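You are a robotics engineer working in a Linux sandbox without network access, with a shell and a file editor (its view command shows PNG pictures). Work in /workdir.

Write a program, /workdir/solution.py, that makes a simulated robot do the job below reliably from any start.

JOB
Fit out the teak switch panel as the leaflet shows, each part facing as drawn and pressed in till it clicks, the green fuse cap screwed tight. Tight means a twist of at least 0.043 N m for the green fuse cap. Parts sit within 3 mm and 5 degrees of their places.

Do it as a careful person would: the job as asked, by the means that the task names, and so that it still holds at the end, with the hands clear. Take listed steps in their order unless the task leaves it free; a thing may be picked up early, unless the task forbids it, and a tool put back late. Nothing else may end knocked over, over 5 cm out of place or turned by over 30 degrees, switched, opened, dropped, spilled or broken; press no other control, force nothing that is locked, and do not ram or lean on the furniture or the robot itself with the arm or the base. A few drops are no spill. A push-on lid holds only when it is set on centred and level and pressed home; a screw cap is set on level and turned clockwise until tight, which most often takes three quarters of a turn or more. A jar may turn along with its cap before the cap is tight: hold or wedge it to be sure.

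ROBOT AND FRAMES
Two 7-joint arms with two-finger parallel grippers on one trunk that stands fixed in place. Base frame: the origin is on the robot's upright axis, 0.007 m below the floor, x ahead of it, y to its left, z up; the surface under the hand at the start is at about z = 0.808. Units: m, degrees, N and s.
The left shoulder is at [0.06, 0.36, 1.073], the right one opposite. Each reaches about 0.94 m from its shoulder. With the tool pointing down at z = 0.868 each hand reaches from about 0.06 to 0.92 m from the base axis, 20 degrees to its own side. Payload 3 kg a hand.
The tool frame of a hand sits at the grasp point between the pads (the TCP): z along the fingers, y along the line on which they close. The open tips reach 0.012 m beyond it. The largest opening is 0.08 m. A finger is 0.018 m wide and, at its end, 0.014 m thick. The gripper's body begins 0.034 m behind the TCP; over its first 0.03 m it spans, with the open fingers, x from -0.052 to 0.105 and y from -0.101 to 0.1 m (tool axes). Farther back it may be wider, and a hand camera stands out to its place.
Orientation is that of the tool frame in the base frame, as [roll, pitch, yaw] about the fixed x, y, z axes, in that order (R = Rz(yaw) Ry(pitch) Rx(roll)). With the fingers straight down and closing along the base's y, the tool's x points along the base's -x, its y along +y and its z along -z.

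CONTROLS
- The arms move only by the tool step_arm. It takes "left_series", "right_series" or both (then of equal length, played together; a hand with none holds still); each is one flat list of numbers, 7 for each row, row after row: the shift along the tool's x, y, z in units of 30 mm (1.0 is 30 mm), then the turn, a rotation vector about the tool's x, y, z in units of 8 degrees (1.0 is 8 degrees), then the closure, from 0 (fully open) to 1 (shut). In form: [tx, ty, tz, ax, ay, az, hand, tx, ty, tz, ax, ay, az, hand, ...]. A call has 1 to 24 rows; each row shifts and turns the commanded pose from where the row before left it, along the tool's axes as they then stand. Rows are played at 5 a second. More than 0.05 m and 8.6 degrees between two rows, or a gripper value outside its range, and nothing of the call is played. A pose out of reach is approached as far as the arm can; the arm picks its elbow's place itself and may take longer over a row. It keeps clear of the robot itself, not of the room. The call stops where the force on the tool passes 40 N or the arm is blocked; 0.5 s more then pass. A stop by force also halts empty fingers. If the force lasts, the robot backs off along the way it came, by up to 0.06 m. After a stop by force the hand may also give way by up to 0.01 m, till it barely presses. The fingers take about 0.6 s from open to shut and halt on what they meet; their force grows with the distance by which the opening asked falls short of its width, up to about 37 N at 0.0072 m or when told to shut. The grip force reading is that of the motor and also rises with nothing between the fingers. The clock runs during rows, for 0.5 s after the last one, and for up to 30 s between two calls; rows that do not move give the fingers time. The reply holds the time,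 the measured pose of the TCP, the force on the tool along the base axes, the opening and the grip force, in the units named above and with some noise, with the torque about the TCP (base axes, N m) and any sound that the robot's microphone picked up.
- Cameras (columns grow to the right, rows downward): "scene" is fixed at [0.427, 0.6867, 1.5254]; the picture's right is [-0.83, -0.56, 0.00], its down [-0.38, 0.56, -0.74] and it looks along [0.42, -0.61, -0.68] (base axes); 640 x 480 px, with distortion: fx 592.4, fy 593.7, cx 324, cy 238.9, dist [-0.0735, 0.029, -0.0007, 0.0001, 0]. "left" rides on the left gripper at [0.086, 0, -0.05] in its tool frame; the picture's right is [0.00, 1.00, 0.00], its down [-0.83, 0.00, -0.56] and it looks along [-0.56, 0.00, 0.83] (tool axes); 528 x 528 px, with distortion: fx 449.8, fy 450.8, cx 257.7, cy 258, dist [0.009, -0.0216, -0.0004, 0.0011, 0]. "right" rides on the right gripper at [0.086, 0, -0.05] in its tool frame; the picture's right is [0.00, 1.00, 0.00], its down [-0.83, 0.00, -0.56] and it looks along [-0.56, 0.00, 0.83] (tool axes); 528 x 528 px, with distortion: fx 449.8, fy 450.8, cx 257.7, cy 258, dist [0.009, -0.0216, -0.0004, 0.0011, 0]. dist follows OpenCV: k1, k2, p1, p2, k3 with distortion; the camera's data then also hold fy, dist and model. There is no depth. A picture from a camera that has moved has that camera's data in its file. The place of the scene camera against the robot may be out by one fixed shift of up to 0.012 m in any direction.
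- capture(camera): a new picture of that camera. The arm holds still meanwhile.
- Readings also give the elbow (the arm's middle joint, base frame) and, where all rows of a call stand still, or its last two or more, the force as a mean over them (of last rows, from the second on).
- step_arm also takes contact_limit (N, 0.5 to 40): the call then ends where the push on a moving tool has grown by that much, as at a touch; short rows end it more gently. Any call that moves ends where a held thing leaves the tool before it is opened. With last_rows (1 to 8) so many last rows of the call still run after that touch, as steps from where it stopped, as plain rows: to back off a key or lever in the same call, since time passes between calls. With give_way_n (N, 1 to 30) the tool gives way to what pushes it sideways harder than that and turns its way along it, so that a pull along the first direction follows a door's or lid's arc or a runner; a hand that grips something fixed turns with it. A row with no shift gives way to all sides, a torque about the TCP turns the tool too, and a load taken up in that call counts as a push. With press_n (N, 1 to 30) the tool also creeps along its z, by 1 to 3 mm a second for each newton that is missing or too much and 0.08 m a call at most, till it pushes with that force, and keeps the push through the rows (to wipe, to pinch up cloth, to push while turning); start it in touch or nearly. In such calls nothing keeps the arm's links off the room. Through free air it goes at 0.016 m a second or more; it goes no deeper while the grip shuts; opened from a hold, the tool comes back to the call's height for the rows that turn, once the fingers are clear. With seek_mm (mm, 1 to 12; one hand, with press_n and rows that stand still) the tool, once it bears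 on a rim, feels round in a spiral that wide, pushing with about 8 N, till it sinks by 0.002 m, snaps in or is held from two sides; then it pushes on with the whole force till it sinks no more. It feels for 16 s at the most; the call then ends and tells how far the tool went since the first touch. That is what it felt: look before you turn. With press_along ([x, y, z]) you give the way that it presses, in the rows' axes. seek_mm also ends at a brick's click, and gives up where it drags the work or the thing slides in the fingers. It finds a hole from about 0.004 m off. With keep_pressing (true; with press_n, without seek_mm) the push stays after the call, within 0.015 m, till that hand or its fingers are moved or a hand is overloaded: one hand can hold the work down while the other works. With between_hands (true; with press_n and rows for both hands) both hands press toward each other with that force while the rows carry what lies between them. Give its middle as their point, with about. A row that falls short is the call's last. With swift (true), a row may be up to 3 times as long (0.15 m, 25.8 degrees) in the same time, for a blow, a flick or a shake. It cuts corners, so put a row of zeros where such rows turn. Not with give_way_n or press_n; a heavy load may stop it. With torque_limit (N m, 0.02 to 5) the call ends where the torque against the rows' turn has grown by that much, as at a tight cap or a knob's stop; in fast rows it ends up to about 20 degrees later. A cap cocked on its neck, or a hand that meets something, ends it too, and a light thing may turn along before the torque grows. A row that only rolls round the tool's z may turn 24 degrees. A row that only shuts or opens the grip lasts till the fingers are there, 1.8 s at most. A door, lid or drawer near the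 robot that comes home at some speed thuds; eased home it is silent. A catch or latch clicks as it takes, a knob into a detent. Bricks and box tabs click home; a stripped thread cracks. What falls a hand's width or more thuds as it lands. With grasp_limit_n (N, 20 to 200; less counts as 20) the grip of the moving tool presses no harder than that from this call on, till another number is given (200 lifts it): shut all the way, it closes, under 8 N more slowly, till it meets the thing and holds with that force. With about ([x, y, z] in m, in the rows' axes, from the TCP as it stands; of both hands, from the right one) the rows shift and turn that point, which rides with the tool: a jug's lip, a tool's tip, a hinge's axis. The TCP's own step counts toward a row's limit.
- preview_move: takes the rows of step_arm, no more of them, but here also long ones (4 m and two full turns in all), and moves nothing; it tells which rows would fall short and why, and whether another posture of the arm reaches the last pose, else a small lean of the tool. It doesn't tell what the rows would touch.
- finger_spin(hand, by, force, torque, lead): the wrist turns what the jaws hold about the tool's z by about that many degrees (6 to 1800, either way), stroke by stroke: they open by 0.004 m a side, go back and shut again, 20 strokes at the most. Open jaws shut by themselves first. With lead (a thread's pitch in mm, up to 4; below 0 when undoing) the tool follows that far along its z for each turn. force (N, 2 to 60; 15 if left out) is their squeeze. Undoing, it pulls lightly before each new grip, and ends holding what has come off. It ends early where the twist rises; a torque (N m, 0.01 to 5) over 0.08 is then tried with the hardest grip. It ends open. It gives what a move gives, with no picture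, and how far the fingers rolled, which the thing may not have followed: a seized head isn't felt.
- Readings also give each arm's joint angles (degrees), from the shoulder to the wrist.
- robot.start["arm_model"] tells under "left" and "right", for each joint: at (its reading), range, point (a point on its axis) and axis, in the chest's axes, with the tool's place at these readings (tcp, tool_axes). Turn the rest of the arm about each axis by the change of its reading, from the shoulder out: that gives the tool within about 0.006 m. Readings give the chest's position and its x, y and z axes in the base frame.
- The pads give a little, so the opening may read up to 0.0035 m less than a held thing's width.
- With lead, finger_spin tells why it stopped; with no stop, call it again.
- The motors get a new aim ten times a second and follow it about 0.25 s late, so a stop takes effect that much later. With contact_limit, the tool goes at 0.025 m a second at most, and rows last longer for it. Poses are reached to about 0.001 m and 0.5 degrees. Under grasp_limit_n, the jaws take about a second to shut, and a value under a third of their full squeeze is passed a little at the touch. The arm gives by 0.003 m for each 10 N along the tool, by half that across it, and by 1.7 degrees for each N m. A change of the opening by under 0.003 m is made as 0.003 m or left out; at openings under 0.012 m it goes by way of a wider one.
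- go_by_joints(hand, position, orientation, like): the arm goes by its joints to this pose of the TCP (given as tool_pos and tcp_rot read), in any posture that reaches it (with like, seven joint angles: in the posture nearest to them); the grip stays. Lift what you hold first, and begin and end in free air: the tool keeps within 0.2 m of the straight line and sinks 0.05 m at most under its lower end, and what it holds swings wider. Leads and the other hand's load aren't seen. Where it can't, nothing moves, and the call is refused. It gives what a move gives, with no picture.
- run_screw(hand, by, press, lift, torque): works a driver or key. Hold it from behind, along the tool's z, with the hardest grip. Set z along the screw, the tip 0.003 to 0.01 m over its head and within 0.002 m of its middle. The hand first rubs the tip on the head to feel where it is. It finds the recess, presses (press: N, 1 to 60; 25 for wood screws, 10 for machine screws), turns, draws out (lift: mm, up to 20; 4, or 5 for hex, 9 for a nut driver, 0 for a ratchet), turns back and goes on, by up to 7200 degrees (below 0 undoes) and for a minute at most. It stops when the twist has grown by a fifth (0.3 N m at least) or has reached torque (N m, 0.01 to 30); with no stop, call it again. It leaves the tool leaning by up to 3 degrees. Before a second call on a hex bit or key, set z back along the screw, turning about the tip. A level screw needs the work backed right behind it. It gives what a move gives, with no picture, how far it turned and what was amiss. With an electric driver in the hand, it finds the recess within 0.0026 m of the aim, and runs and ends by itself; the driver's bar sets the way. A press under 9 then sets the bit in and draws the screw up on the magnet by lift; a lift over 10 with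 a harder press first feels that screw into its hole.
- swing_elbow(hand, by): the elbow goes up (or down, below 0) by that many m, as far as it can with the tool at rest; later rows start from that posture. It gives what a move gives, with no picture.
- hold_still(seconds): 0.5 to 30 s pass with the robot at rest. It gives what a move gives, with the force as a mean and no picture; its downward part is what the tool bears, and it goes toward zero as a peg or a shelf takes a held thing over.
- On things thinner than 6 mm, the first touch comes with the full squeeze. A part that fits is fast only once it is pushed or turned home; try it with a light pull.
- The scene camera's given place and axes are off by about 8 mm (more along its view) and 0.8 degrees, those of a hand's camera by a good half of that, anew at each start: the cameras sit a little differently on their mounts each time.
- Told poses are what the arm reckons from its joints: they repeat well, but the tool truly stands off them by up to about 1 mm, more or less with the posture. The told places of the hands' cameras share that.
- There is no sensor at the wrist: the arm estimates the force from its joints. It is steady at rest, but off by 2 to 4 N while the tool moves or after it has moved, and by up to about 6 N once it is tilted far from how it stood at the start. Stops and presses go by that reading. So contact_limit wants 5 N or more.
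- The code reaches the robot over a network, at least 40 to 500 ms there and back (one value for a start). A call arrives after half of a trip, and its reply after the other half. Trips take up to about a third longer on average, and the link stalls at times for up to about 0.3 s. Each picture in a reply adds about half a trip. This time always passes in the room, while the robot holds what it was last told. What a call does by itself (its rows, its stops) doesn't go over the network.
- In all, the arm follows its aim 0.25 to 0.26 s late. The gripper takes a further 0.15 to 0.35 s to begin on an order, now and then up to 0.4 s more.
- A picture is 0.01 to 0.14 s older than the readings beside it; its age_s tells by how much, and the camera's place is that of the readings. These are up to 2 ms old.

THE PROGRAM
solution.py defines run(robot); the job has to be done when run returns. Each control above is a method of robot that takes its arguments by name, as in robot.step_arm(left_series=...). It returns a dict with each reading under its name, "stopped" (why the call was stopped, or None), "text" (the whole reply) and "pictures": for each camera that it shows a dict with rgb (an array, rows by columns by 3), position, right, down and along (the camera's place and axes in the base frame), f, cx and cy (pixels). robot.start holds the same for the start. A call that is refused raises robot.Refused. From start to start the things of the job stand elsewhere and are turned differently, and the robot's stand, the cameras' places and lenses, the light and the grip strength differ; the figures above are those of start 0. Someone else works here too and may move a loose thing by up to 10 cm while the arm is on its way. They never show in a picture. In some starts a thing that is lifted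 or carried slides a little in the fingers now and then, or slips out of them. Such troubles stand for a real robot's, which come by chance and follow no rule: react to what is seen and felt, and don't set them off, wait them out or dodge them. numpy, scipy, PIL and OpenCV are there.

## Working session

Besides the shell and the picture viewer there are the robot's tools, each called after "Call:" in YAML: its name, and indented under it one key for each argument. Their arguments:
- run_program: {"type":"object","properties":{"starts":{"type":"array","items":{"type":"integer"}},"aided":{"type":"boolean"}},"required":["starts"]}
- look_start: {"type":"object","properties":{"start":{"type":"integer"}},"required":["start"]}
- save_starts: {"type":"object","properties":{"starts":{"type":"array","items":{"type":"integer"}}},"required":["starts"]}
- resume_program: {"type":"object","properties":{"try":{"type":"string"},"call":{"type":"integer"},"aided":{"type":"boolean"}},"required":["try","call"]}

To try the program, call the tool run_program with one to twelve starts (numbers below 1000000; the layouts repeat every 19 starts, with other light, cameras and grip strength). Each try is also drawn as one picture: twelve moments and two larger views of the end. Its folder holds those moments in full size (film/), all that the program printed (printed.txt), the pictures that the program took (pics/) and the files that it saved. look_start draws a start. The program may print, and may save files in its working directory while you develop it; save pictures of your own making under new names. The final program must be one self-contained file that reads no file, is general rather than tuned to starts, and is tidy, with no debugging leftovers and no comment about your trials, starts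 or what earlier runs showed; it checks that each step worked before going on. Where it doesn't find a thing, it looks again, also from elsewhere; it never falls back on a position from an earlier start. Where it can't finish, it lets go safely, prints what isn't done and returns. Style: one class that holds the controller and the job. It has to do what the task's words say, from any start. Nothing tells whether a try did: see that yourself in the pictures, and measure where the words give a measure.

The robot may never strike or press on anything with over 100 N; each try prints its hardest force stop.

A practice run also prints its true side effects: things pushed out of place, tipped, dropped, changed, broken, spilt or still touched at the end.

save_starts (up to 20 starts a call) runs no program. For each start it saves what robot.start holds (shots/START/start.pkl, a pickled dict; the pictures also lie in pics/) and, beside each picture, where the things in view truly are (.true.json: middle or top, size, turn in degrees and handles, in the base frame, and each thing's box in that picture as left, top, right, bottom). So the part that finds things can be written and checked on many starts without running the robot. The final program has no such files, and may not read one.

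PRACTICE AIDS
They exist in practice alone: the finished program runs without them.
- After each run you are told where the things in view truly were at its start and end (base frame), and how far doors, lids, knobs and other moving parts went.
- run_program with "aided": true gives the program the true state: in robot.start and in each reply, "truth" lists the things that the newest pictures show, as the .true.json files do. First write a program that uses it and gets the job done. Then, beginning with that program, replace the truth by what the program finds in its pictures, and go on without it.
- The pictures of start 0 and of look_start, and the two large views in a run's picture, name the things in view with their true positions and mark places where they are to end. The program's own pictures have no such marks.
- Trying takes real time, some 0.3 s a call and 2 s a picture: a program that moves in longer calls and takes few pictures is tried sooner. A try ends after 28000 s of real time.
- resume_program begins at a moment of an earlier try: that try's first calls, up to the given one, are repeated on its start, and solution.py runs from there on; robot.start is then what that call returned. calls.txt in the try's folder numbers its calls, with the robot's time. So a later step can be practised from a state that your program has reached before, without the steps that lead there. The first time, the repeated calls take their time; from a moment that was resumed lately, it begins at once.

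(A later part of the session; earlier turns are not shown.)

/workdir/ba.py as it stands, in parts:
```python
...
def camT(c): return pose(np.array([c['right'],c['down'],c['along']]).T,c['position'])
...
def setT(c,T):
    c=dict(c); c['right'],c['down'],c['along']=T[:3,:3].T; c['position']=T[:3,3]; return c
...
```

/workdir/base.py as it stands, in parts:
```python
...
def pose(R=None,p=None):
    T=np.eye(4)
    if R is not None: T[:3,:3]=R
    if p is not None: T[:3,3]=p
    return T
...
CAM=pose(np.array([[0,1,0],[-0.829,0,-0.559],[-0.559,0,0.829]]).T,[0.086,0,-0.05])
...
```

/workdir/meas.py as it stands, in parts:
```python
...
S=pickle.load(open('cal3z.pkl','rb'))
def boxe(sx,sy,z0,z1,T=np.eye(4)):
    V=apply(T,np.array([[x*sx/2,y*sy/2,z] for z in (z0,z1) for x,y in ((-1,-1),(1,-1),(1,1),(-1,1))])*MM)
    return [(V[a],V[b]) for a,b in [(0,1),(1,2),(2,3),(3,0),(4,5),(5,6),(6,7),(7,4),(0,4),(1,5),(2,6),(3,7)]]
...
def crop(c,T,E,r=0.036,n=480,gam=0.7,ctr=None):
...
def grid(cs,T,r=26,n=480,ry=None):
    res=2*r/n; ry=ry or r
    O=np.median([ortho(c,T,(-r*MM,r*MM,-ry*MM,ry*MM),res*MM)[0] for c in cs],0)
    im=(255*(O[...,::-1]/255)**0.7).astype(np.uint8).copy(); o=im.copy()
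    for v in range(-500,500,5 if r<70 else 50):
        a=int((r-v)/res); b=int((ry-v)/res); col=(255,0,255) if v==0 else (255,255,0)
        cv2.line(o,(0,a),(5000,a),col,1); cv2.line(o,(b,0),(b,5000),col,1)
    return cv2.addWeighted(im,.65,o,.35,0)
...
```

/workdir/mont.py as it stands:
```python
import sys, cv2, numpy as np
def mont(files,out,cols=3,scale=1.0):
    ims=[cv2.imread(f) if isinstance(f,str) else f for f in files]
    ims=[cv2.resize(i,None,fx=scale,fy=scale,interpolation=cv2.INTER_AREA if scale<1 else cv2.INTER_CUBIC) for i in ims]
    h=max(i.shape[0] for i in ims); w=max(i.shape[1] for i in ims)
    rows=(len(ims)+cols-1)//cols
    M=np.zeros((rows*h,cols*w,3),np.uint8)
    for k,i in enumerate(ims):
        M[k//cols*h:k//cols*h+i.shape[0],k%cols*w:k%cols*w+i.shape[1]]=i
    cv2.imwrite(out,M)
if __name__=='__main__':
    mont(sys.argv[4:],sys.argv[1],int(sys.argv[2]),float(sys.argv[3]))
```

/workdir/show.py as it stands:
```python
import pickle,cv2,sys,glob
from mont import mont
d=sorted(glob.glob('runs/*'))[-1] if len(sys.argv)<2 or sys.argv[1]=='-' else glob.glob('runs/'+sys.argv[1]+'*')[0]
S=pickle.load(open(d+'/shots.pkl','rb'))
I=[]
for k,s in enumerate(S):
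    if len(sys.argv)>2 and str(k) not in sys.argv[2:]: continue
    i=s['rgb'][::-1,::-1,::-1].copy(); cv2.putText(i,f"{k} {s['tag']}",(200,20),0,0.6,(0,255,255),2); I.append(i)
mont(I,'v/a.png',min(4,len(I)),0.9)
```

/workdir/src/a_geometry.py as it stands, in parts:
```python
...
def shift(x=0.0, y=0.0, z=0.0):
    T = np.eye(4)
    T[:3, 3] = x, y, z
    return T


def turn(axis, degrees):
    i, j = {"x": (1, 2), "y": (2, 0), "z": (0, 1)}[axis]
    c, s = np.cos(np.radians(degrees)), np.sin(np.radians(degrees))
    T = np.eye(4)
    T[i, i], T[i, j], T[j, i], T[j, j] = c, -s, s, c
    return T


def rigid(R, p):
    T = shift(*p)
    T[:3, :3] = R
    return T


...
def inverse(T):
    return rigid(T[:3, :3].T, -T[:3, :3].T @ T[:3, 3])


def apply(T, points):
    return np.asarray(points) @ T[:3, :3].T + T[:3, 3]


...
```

```bash
cd /workdir; head -11 runs/006_start3/printed.txt | cut -c1-700; grep -n -v -E "^(left|right|chest|clock)" runs/006_start3/printed.txt | sed -n 12,80p | sed 's/ op .*//; s/move right \[[^]]*\]//' | cut -c1-170; python3 show.py
```

```text
dict_keys(['stopped', 'text', 'taken', 'truth', 'pictures'])
move left [0.5  0.12 1.15] err mm [-0.5  0.1  0. ] deg 0.10 F [-0.1, 0.7, -0.1] op 0.0799 t 1.5 q [16.6, -10.9, 11.2, 118.9, 2.1, 71.9, 27.0]
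{'stopped': None, 'text': 'every row is in reach', 'every row is in reach': '', 'truth': [{'name': 'pilot lamp module', 'centre': [0.653, -0.226, 0.817], 'size': [0.022, 0.045, 0.035], 'yaw': 150.0, 'tilt': 85, 'foot_top_z': [0.804, 0.83]}, {'name': 'fuse holder module', 'centre': [0.826, -0.233, 0.817], 'size': [0.022, 0.045, 0.033], 'yaw': 116.0, 'tilt': 85, 'foot_top_z': [0.804, 0.83]}, {'name': 'white switch module', 'centre': [0.649, 0.126, 0.817], 'size': [0.022, 0.045, 0.036], 'yaw': -155.0, 'tilt': 85, 'foot_top_z': [0.804, 0.83]}, {'name': 'white switch module', 'centre': [0.734, 0.304, 0.817], 'size': [0.022, 0.045, 0.036], 'yaw': -129.0, 'tilt': 85, 'foot_top_z': [0.804, 0.83]}, {
move right [0.3618 0.044  1.1934] err mm [-0.1  0.3  0.1] deg 0.23 F [0.0, -3.3, -0.1] op 0.0799 t 4.1 q [26.1, -32.1, 27.1, 152.8, -2.1, 1.6, 18.8]
{'stopped': None, 'text': 'every row is in reach', 'every row is in reach': '', 'truth': [{'name': 'pilot lamp module', 'centre': [0.653, -0.226, 0.817], 'size': [0.022, 0.045, 0.035], 'yaw': 150.0, 'tilt': 85, 'foot_top_z': [0.804, 0.83]}, {'name': 'fuse holder module', 'centre': [0.826, -0.233, 0.817], 'size': [0.022, 0.045, 0.033], 'yaw': 116.0, 'tilt': 85, 'foot_top_z': [0.804, 0.83]}, {'name': 'white switch module', 'centre': [0.649, 0.126, 0.817], 'size': [0.022, 0.045, 0.036], 'yaw': -155.0, 'tilt': 85, 'foot_top_z': [0.804, 0.83]}, {'name': 'white switch module', 'centre': [0.734, 0.304, 0.817], 'size': [0.022, 0.045, 0.036], 'yaw': -129.0, 'tilt': 85, 'foot_top_z': [0.804, 0.83]}, {
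move right [0.3941 0.0087 1.1323] err mm [-0.1  0.4  0.2] deg 0.24 F [0.7, -2.6, -0.3] op 0.0799 t 7.7 q [-13.9, -53.7, 61.2, 153.3, 139.7, 42.1, -104.8]
{'stopped': None, 'text': 'every row is in reach', 'every row is in reach': '', 'truth': [{'name': 'pilot lamp module', 'centre': [0.653, -0.226, 0.817], 'size': [0.022, 0.045, 0.035], 'yaw': 150.0, 'tilt': 85, 'foot_top_z': [0.804, 0.83]}, {'name': 'fuse holder module', 'centre': [0.826, -0.233, 0.817], 'size': [0.022, 0.045, 0.033], 'yaw': 116.0, 'tilt': 85, 'foot_top_z': [0.804, 0.83]}, {'name': 'white switch module', 'centre': [0.649, 0.126, 0.817], 'size': [0.022, 0.045, 0.036], 'yaw': -155.0, 'tilt': 85, 'foot_top_z': [0.804, 0.83]}, {'name': 'white switch module', 'centre': [0.734, 0.304, 0.817], 'size': [0.022, 0.045, 0.036], 'yaw': -129.0, 'tilt': 85, 'foot_top_z': [0.804, 0.83]}, {
move right [0.4286 0.007  1.227 ] err mm [ 0.6 -0.5 -1.1] deg 0.58 F [-0.2, -2.4, -0.2] op 0.0799 t 9.6 q [-19.5, -43.3, 47.2, 133.4, 72.2, 57.3, -67.4]
move left [0.5 0.4 1.1] err mm [ 0.1 -1.   0.3] deg 0.00 F [-0.3, 1.3, 0.1] op 0.0799 t 12.7 q [3.8, -19.8, -8.2, 135.1, -3.0, 64.5, -2.5]
move right [ 0.65   -0.304   0.8915] err mm [ 1.3 -0.8  0.7] deg 0.22 F [0.6, -1.6, 0.9] op 0.064 t 16.2 q [-120.2, -38.5, 121.7, 115.2, 43.1, 50.8, -46.4]
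move right [ 0.65   -0.304   0.8415] err mm [-0.1 -0.4  0.8] deg 0.32 F [-0.5, -0.6, 0.5] op 0.064 t 18.5 q [-124.4, -42.4, 127.7, 115.2, 47.6, 46.3, -48.9]
12: err mm [-0.3 -0.1 -0.3] deg 0.36 F [0.6, -1.0, 0.7]
35: err mm [ 0.2  0.3 -0.9] deg 0.44 F [0.5, -1.2, 0.1]
36: err mm [ 0.3  0.3 -0.6] deg 0.36 F [0.7, -1.2, 0.6]
37: err mm [-0.4 -0.4  0.3] deg 0.46 F [0.1, -0.7, -0.4]
38: err mm [0.3 0.4 0.1] deg 0.42 F [0.3, -1.3, -0.9]
39: err mm [-0.1 -0.3 -0.2] deg 0.37 F [0.3, -1.1, 0.1]
40:22 [] [0.0, 0.02, 0.16] 44.9
41: err mm [ 0.  -0.3  0.3] deg 0.36 F [0.1, -2.8, 0.8]
42:20 [] [-0.04, -0.03, 0.08] 45.1
43: err mm [ 0.3  0.  -0.2] deg 0.41 F [-1.2, -3.6, -0.6]
44:16 [] [-0.06, -0.12, -0.01] 44.5
45: err mm [-0.3 -0.1 -0.3] deg 0.24 F [-0.3, -1.9, -0.7]
46:12 [] [0.05, -0.14, -0.04] 45.2
47: err mm [ 0.3 -0.1  0.5] deg 0.17 F [0.0, -3.4, -0.9]
48:8 [] [-0.03, -0.07, 0.0] 45.3
49: err mm [-0.4  0.1  0.3] deg 0.14 F [0.2, -3.6, -0.1]
50:6 [] [-0.04, -0.11, 0.12] 44.8
51: err mm [-0.2  0.2 -0.8] deg 0.30 F [0.0, -1.1, 0.0]
52:5 [] [0.0, -0.08, -0.01] 44.7
53: err mm [-0.1  0.1  0.3] deg 0.32 F [0.0, -0.4, 0.2]
54:4 [] [0.01, -0.07, -0.02] 44.6
55: err mm [-0.3  0.3  0. ] deg 0.22 F [0.0, -1.3, 0.9]
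56:3 [] [-0.03, -0.1, -0.07] 44.5
57: err mm [ 0.4 -0.4 -0.4] deg 0.35 F [0.0, -1.4, 0.8]
58:2 [] [0.27, -0.06, 0.17] 44.9
59: err mm [0.3 0.3 0.4] deg 0.37 F [0.3, -1.4, 0.7]
60:1 [] [0.13, -0.14, 0.02] 44.9
61: err mm [0.4 0.3 1.3] deg 0.22 F [0.4, -1.8, 2.9]
62:0 [] [0.17, -0.06, 0.02] 44.8
63: err mm [ 0.3 -0.1  2.2] deg 0.37 F [-1.1, -2.3, 8.1]
64:-1 [] [-0.04, 0.01, -0.05] 45.0
65: err mm [0.3 0.1 3.1] deg 0.32 F [0.8, -1.7, 12.8]
66:-2 [] [0.02, 0.0, -0.08] 44.8
67: err mm [-0.1  0.1  3.1] deg 0.36 F [-1.9, -3.2, 18.7]
68:-3 ['heard: snap'] [0.37, -0.28, -0.13] 45.1
69: err mm [0.  0.1 4. ] deg 0.10 F [-9.8, -5.4, 28.2]
70:-4 [] [0.23, -0.48, -0.08] 44.8
71: err mm [0.  0.1 4.9] deg 0.22 F [-12.1, -5.4, 36.9]
72:-5 [] [-0.09, -0.01, -0.04] 44.7
73:[{'name': 'red main switch module', 'centre': [0.703, 0.02, 0.849], 'size': [0.045, 0.045, 0.036], 'yaw': -91.0, 'tilt': 0, 'foot_top_z': [0.83, 0.867]}]
74: err mm [ 0.   0.1 -0.1] deg 0.10 F [-5.8, -4.3, 35.2]
75:  stopped stopped in row 2 (right hand): the force on the tool passed its limit at 55 N (the readings are from after the stop); the commanded pose is now the measured 
76: err mm [ 0.6  0.3 -0.4] deg 0.10 F [0.0, -0.7, 3.0]
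77: err mm [ 0.8 -0.8 -0.3] deg 0.10 F [1.0, -1.6, 0.4]
78:[{'name': 'red main switch module', 'centre': [0.703, 0.02, 0.849], 'size': [0.045, 0.045, 0.036], 'yaw': -91.0, 'tilt': 0, 'foot_top_z': [0.83, 0.867]}]
79: err mm [-0.9 -0.1 -0.4] deg 0.45 F [0.5, -1.5, 1.0]
80: err mm [-0.4  0.4  0.3] deg 0.37 F [0.7, -0.9, -0.2]
81: err mm [ 0.4 -0.1  0.6] deg 0.24 F [1.4, -0.6, 2.6]
82: err mm [-0.1  0.6  1.6] deg 0.41 F [0.9, -1.2, 1.1]
83: err mm [-0.2 -0.8 -1. ] deg 0.32 F [0.6, -1.3, 0.6]
84: err mm [-0.   0.4  0.3] deg 0.36 F [-1.1, -0.6, 0.5]
85: err mm [ 0.6 -0.3  0.5] deg 0.33 F [-0.2, -0.5, 0.3]
108:stops so far: 1, the hardest at 55 N
109: err mm [-0.3  0.5 -0.5] deg 0.33 F [-0.1, -0.8, -0.2]
110:[{'name': 'socket module', 'centre': [0.702, -0.072, 0.848], 'size': [0.045, 0.045, 0.033], 'yaw': -92.0, 'tilt': 0, 'foot_top_z': [0.832, 0.865]}]
111: err mm [-0.4 -0.1 -0.3] deg 0.37 F [0.1, -1.6, 0.5]
112: err mm [ 0.3  0.  -0.1] deg 0.30 F [-0.5, -0.9, -0.4]
113:18 ['stops so far: 1, the hardest at 55 N'] [0.03, -0.11, 0.13] 35.3
114: err mm [0.3 0.1 0.5] deg 0.35 F [-0.6, -1.4, -0.4]
115:16 ['stops so far: 1, the hardest at 55 N'] [0.0, -0.1, 0.0] 34.7
116: err mm [-0.6 -0.3  0.3] deg 0.37 F [-0.1, -0.6, 0.9]
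117:14 ['stops so far: 1, the hardest at 55 N'] [-0.06, -0.14, 0.09] 35.0
118: err mm [-0.2  0.  -0.1] deg 0.30 F [0.1, 0.0, 0.6]
119:13 ['stops so far: 1, the hardest at 55 N'] [-0.09, -0.21, 0.05] 34.8
120: err mm [ 0.6 -0.3  0.1] deg 0.41 F [0.0, -0.4, 0.4]
121:12 ['stops so far: 1, the hardest at 55 N'] [0.01, 0.04, 0.03] 34.9
122: err mm [-0.2  0.5  0.9] deg 0.28 F [0.2, -0.9, 3.4]
123:11 ['stops so far: 1, the hardest at 55 N'] [0.09, 0.02, -0.02] 34.2
124: err mm [0.3 0.4 1.9] deg 0.22 F [-2.3, -1.6, 7.1]
```

View /workdir/v/a.png

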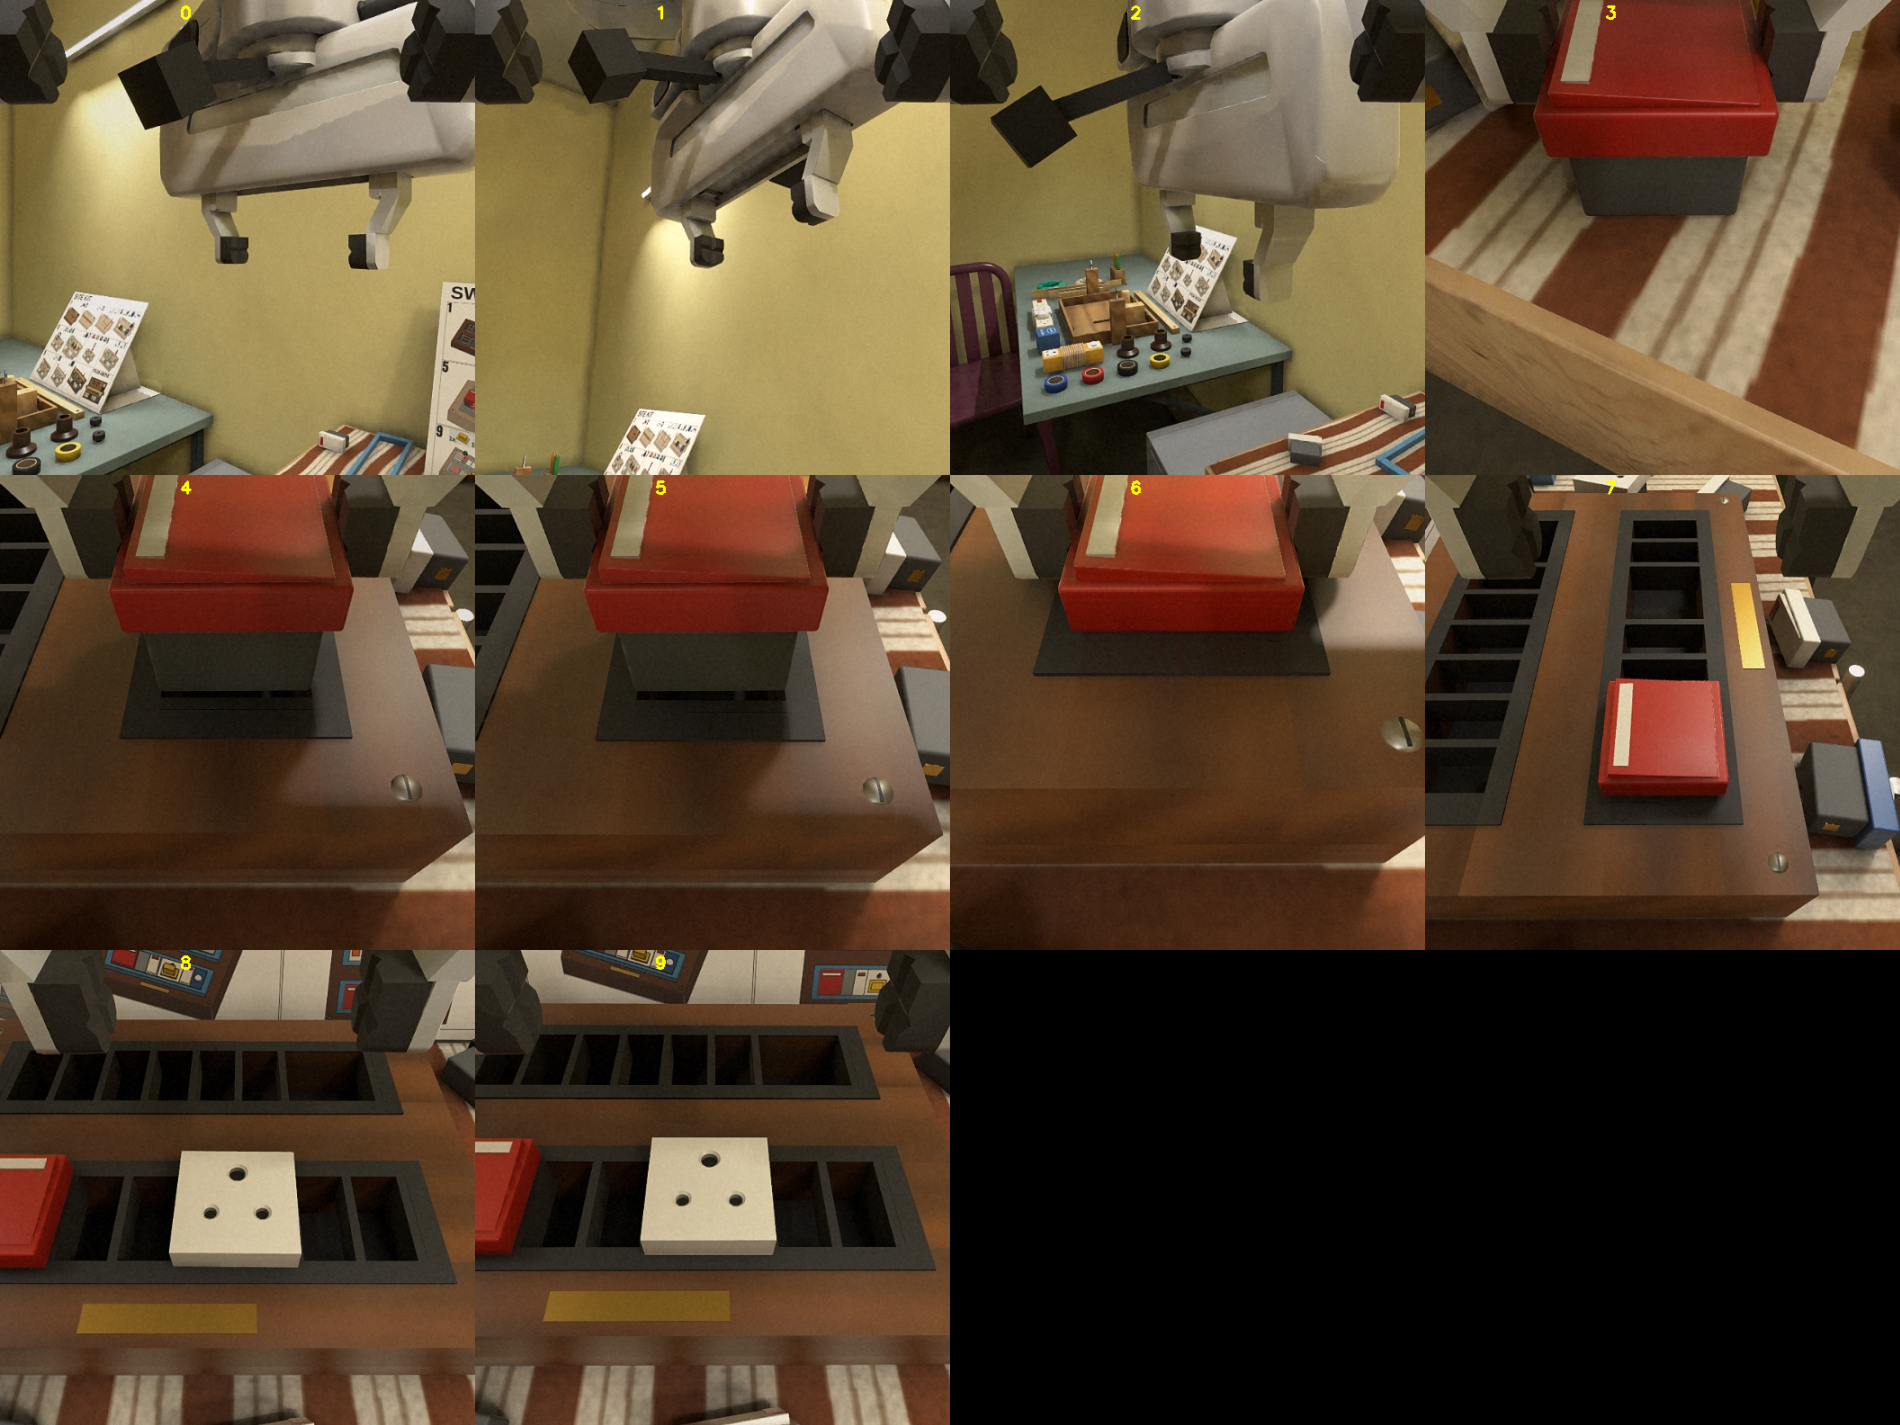

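```bash
cd /workdir
python3 - <<'E'
from meas import *
from ba import camT,setT,ex
from base import CAM
np.set_printoptions(precision=4,suppress=True)
R=pickle.load(open('runs/006_start3/shots.pkl','rb'))
S0=pickle.load(open('runs/005_start3/shots.pkl','rb'))
M={'right':inverse(camT(S0[0]))@camT(S[0]),'left':inverse(camT(S0[26]))@camT(S[26])}
pickle.dump(M,open('mount3.pkl','wb'))
R=[setT(c,camT(c)@M['right']) for c in R]
L=rigid(np.diag([-1,1,-1.]),[0.4995,0.1201,1.15])
I=[]
E=boxe(18,14,-7,12,shift(0,.047,0))+boxe(18,14,-7,12,shift(0,-.047,0))
for k in (0,1,2): I.append(crop(R[k],L,[],.018,ctr=apply(L,[0,.043,.002]),gam=.45)[0])
I.append(grid([R[2]],L@turn('x',90)@turn('z',-90)@shift(0.06,0.03,0),100))
for k,y in ((41,.014),(41,-.014),(40,.025),(40,-.025)):
    I.append(crop(S[k],S[k]['T'],[],.016,ctr=apply(S[k]['T'],[0,y,.002]),gam=.45)[0])
for k,y in ((26,.04),(26,-.04)):
    I.append(crop(S[k],S[k]['T'],E,.016,ctr=apply(S[k]['T'],[0,y,.002]),gam=.45)[0])
I.append(grid([R[2]],L@shift(0,.04,0)@turn('x',90)@turn('z',-90),26))
I.append(crop(R[0],L,E+boxe(40,200,-37,-38)+boxe(63,200,-90,-91),.11,ctr=apply(L,[0,0,-.04]))[0])
mont(I,'v/a.png',4)
E
```

```text
Traceback (most recent call last):
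  File "<stdin>", line 16, in <module>
IndexError: list index out of range
```

View /workdir/v/a.png

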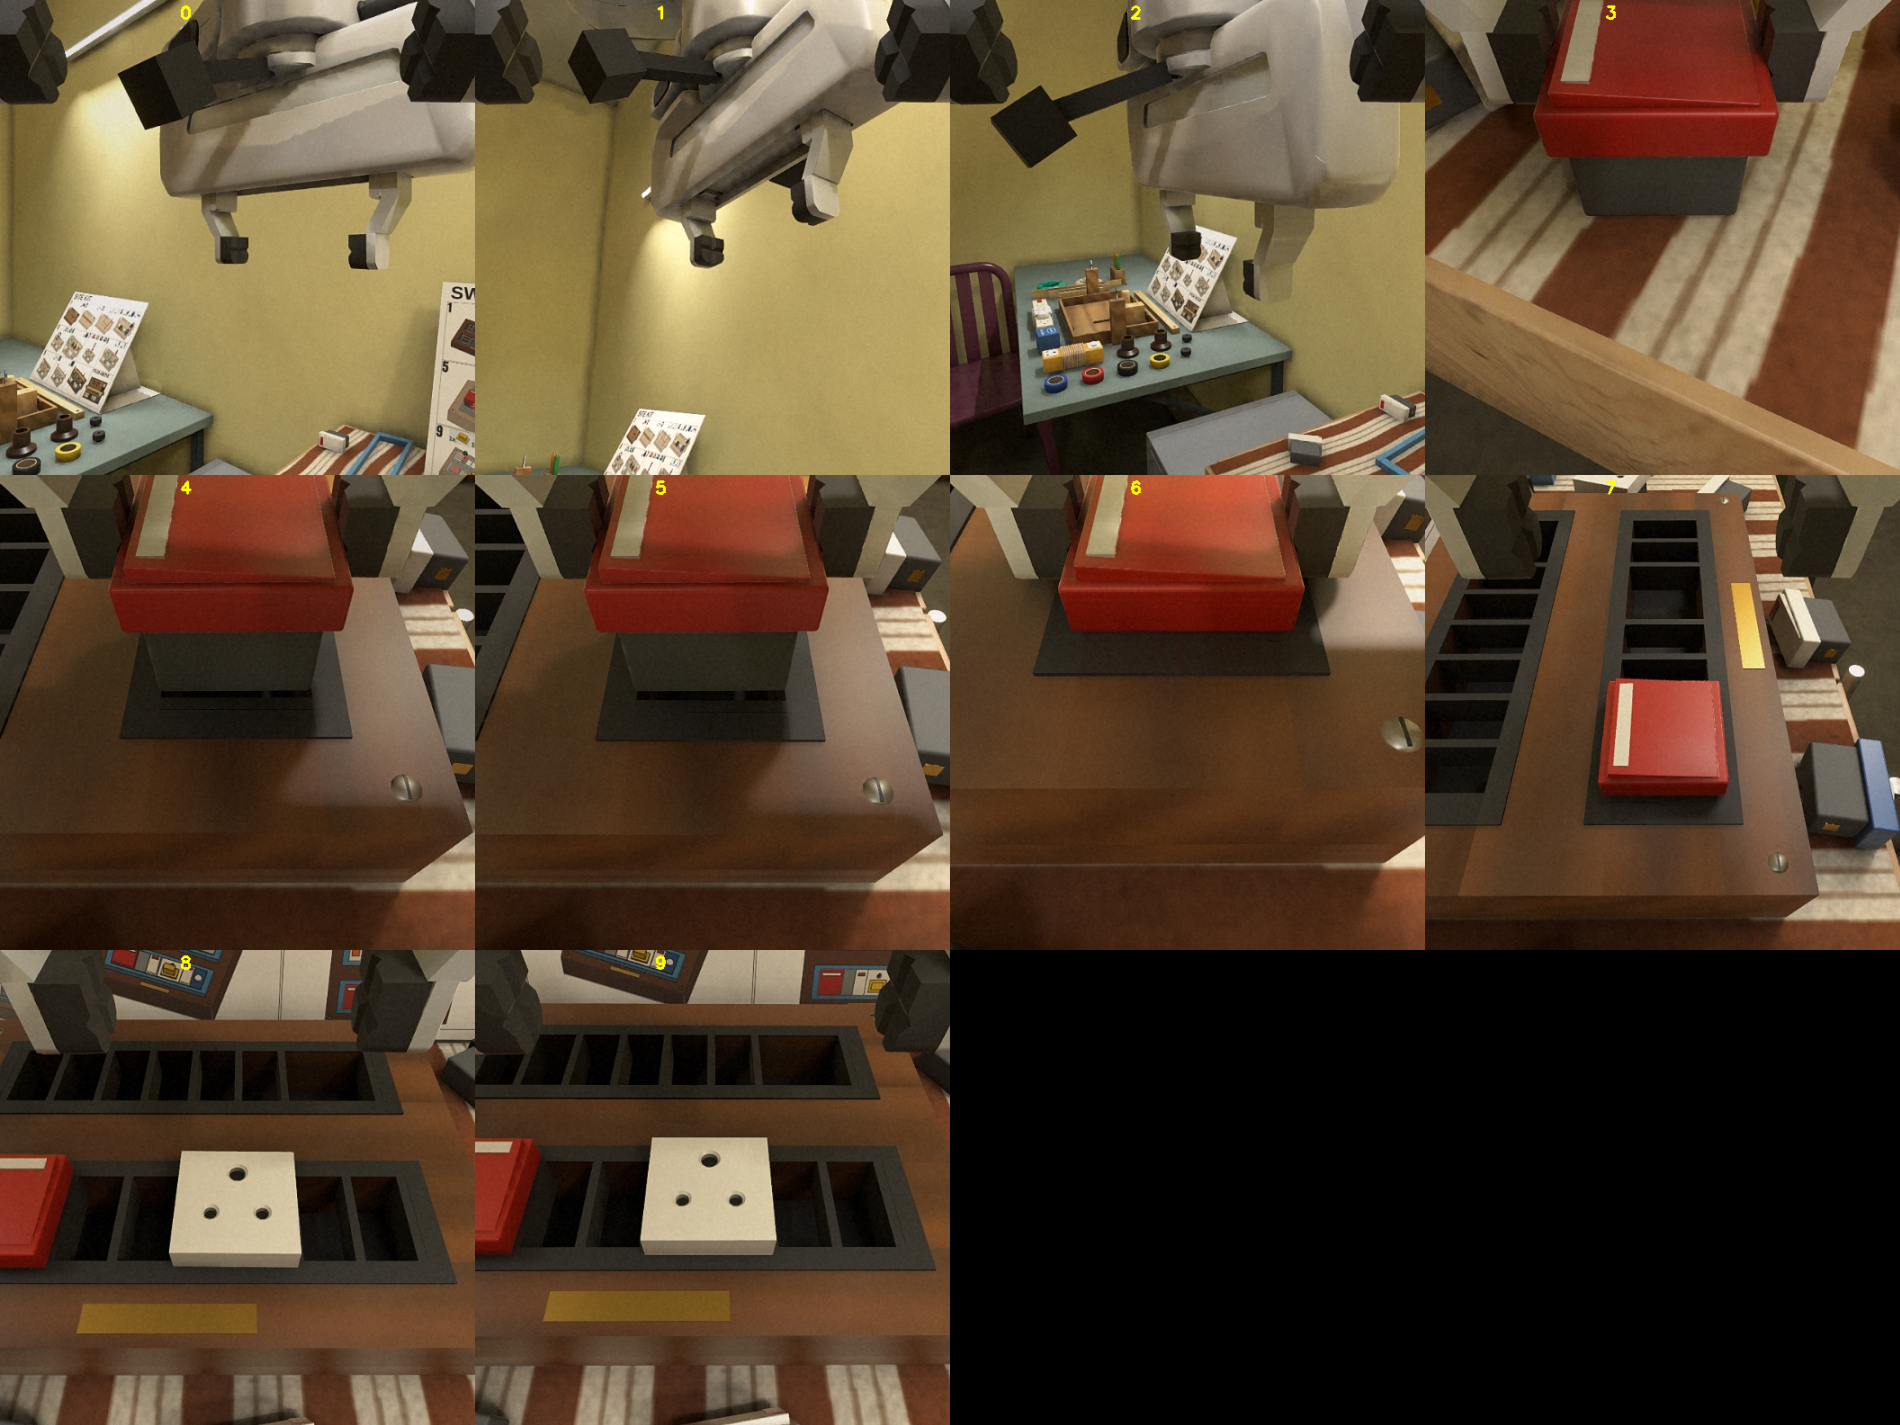

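```bash
cd /workdir; rm v/a.png; python3 - <<'E'
from meas import *
from ba import camT,setT,ex
from base import CAM
np.set_printoptions(precision=4,suppress=True)
R=pickle.load(open('runs/006_start3/shots.pkl','rb'))
S0=pickle.load(open('runs/005_start3/shots.pkl','rb'))
M=pickle.load(open('mount3.pkl','rb'))
S=[setT(c,camT(c)@M[c['hand']]) for c in S0]
R=[setT(c,camT(c)@M['right']) for c in R]
L=rigid(np.diag([-1,1,-1.]),[0.4995,0.1201,1.15])
I=[]
E=boxe(18,14,-7,12,shift(0,.047,0))+boxe(18,14,-7,12,shift(0,-.047,0))
for k in (0,1): I.append(crop(R[k],L,[],.018,ctr=apply(L,[0,.043,.002]),gam=.45)[0])
I.append(grid([R[2]],L@turn('x',90)@turn('z',-90)@shift(0.06,0.03,0),100))
I.append(crop(R[0],L,E+boxe(40,200,-37,-38)+boxe(63,200,-90,-91),.11,ctr=apply(L,[0,0,-.04]))[0])
for k,y in ((41,.014),(40,-.025)):
    I.append(crop(S[k],S[k]['T'],[],.016,ctr=apply(S[k]['T'],[0,y,.002]),gam=.45)[0])
for k,y in ((26,.04),(26,-.04)):
    I.append(crop(S[k],S[k]['T'],E,.016,ctr=apply(S[k]['T'],[0,y,.002]),gam=.45)[0])
mont(I,'v/a.png',4)
E
```

```text
(no output)
```

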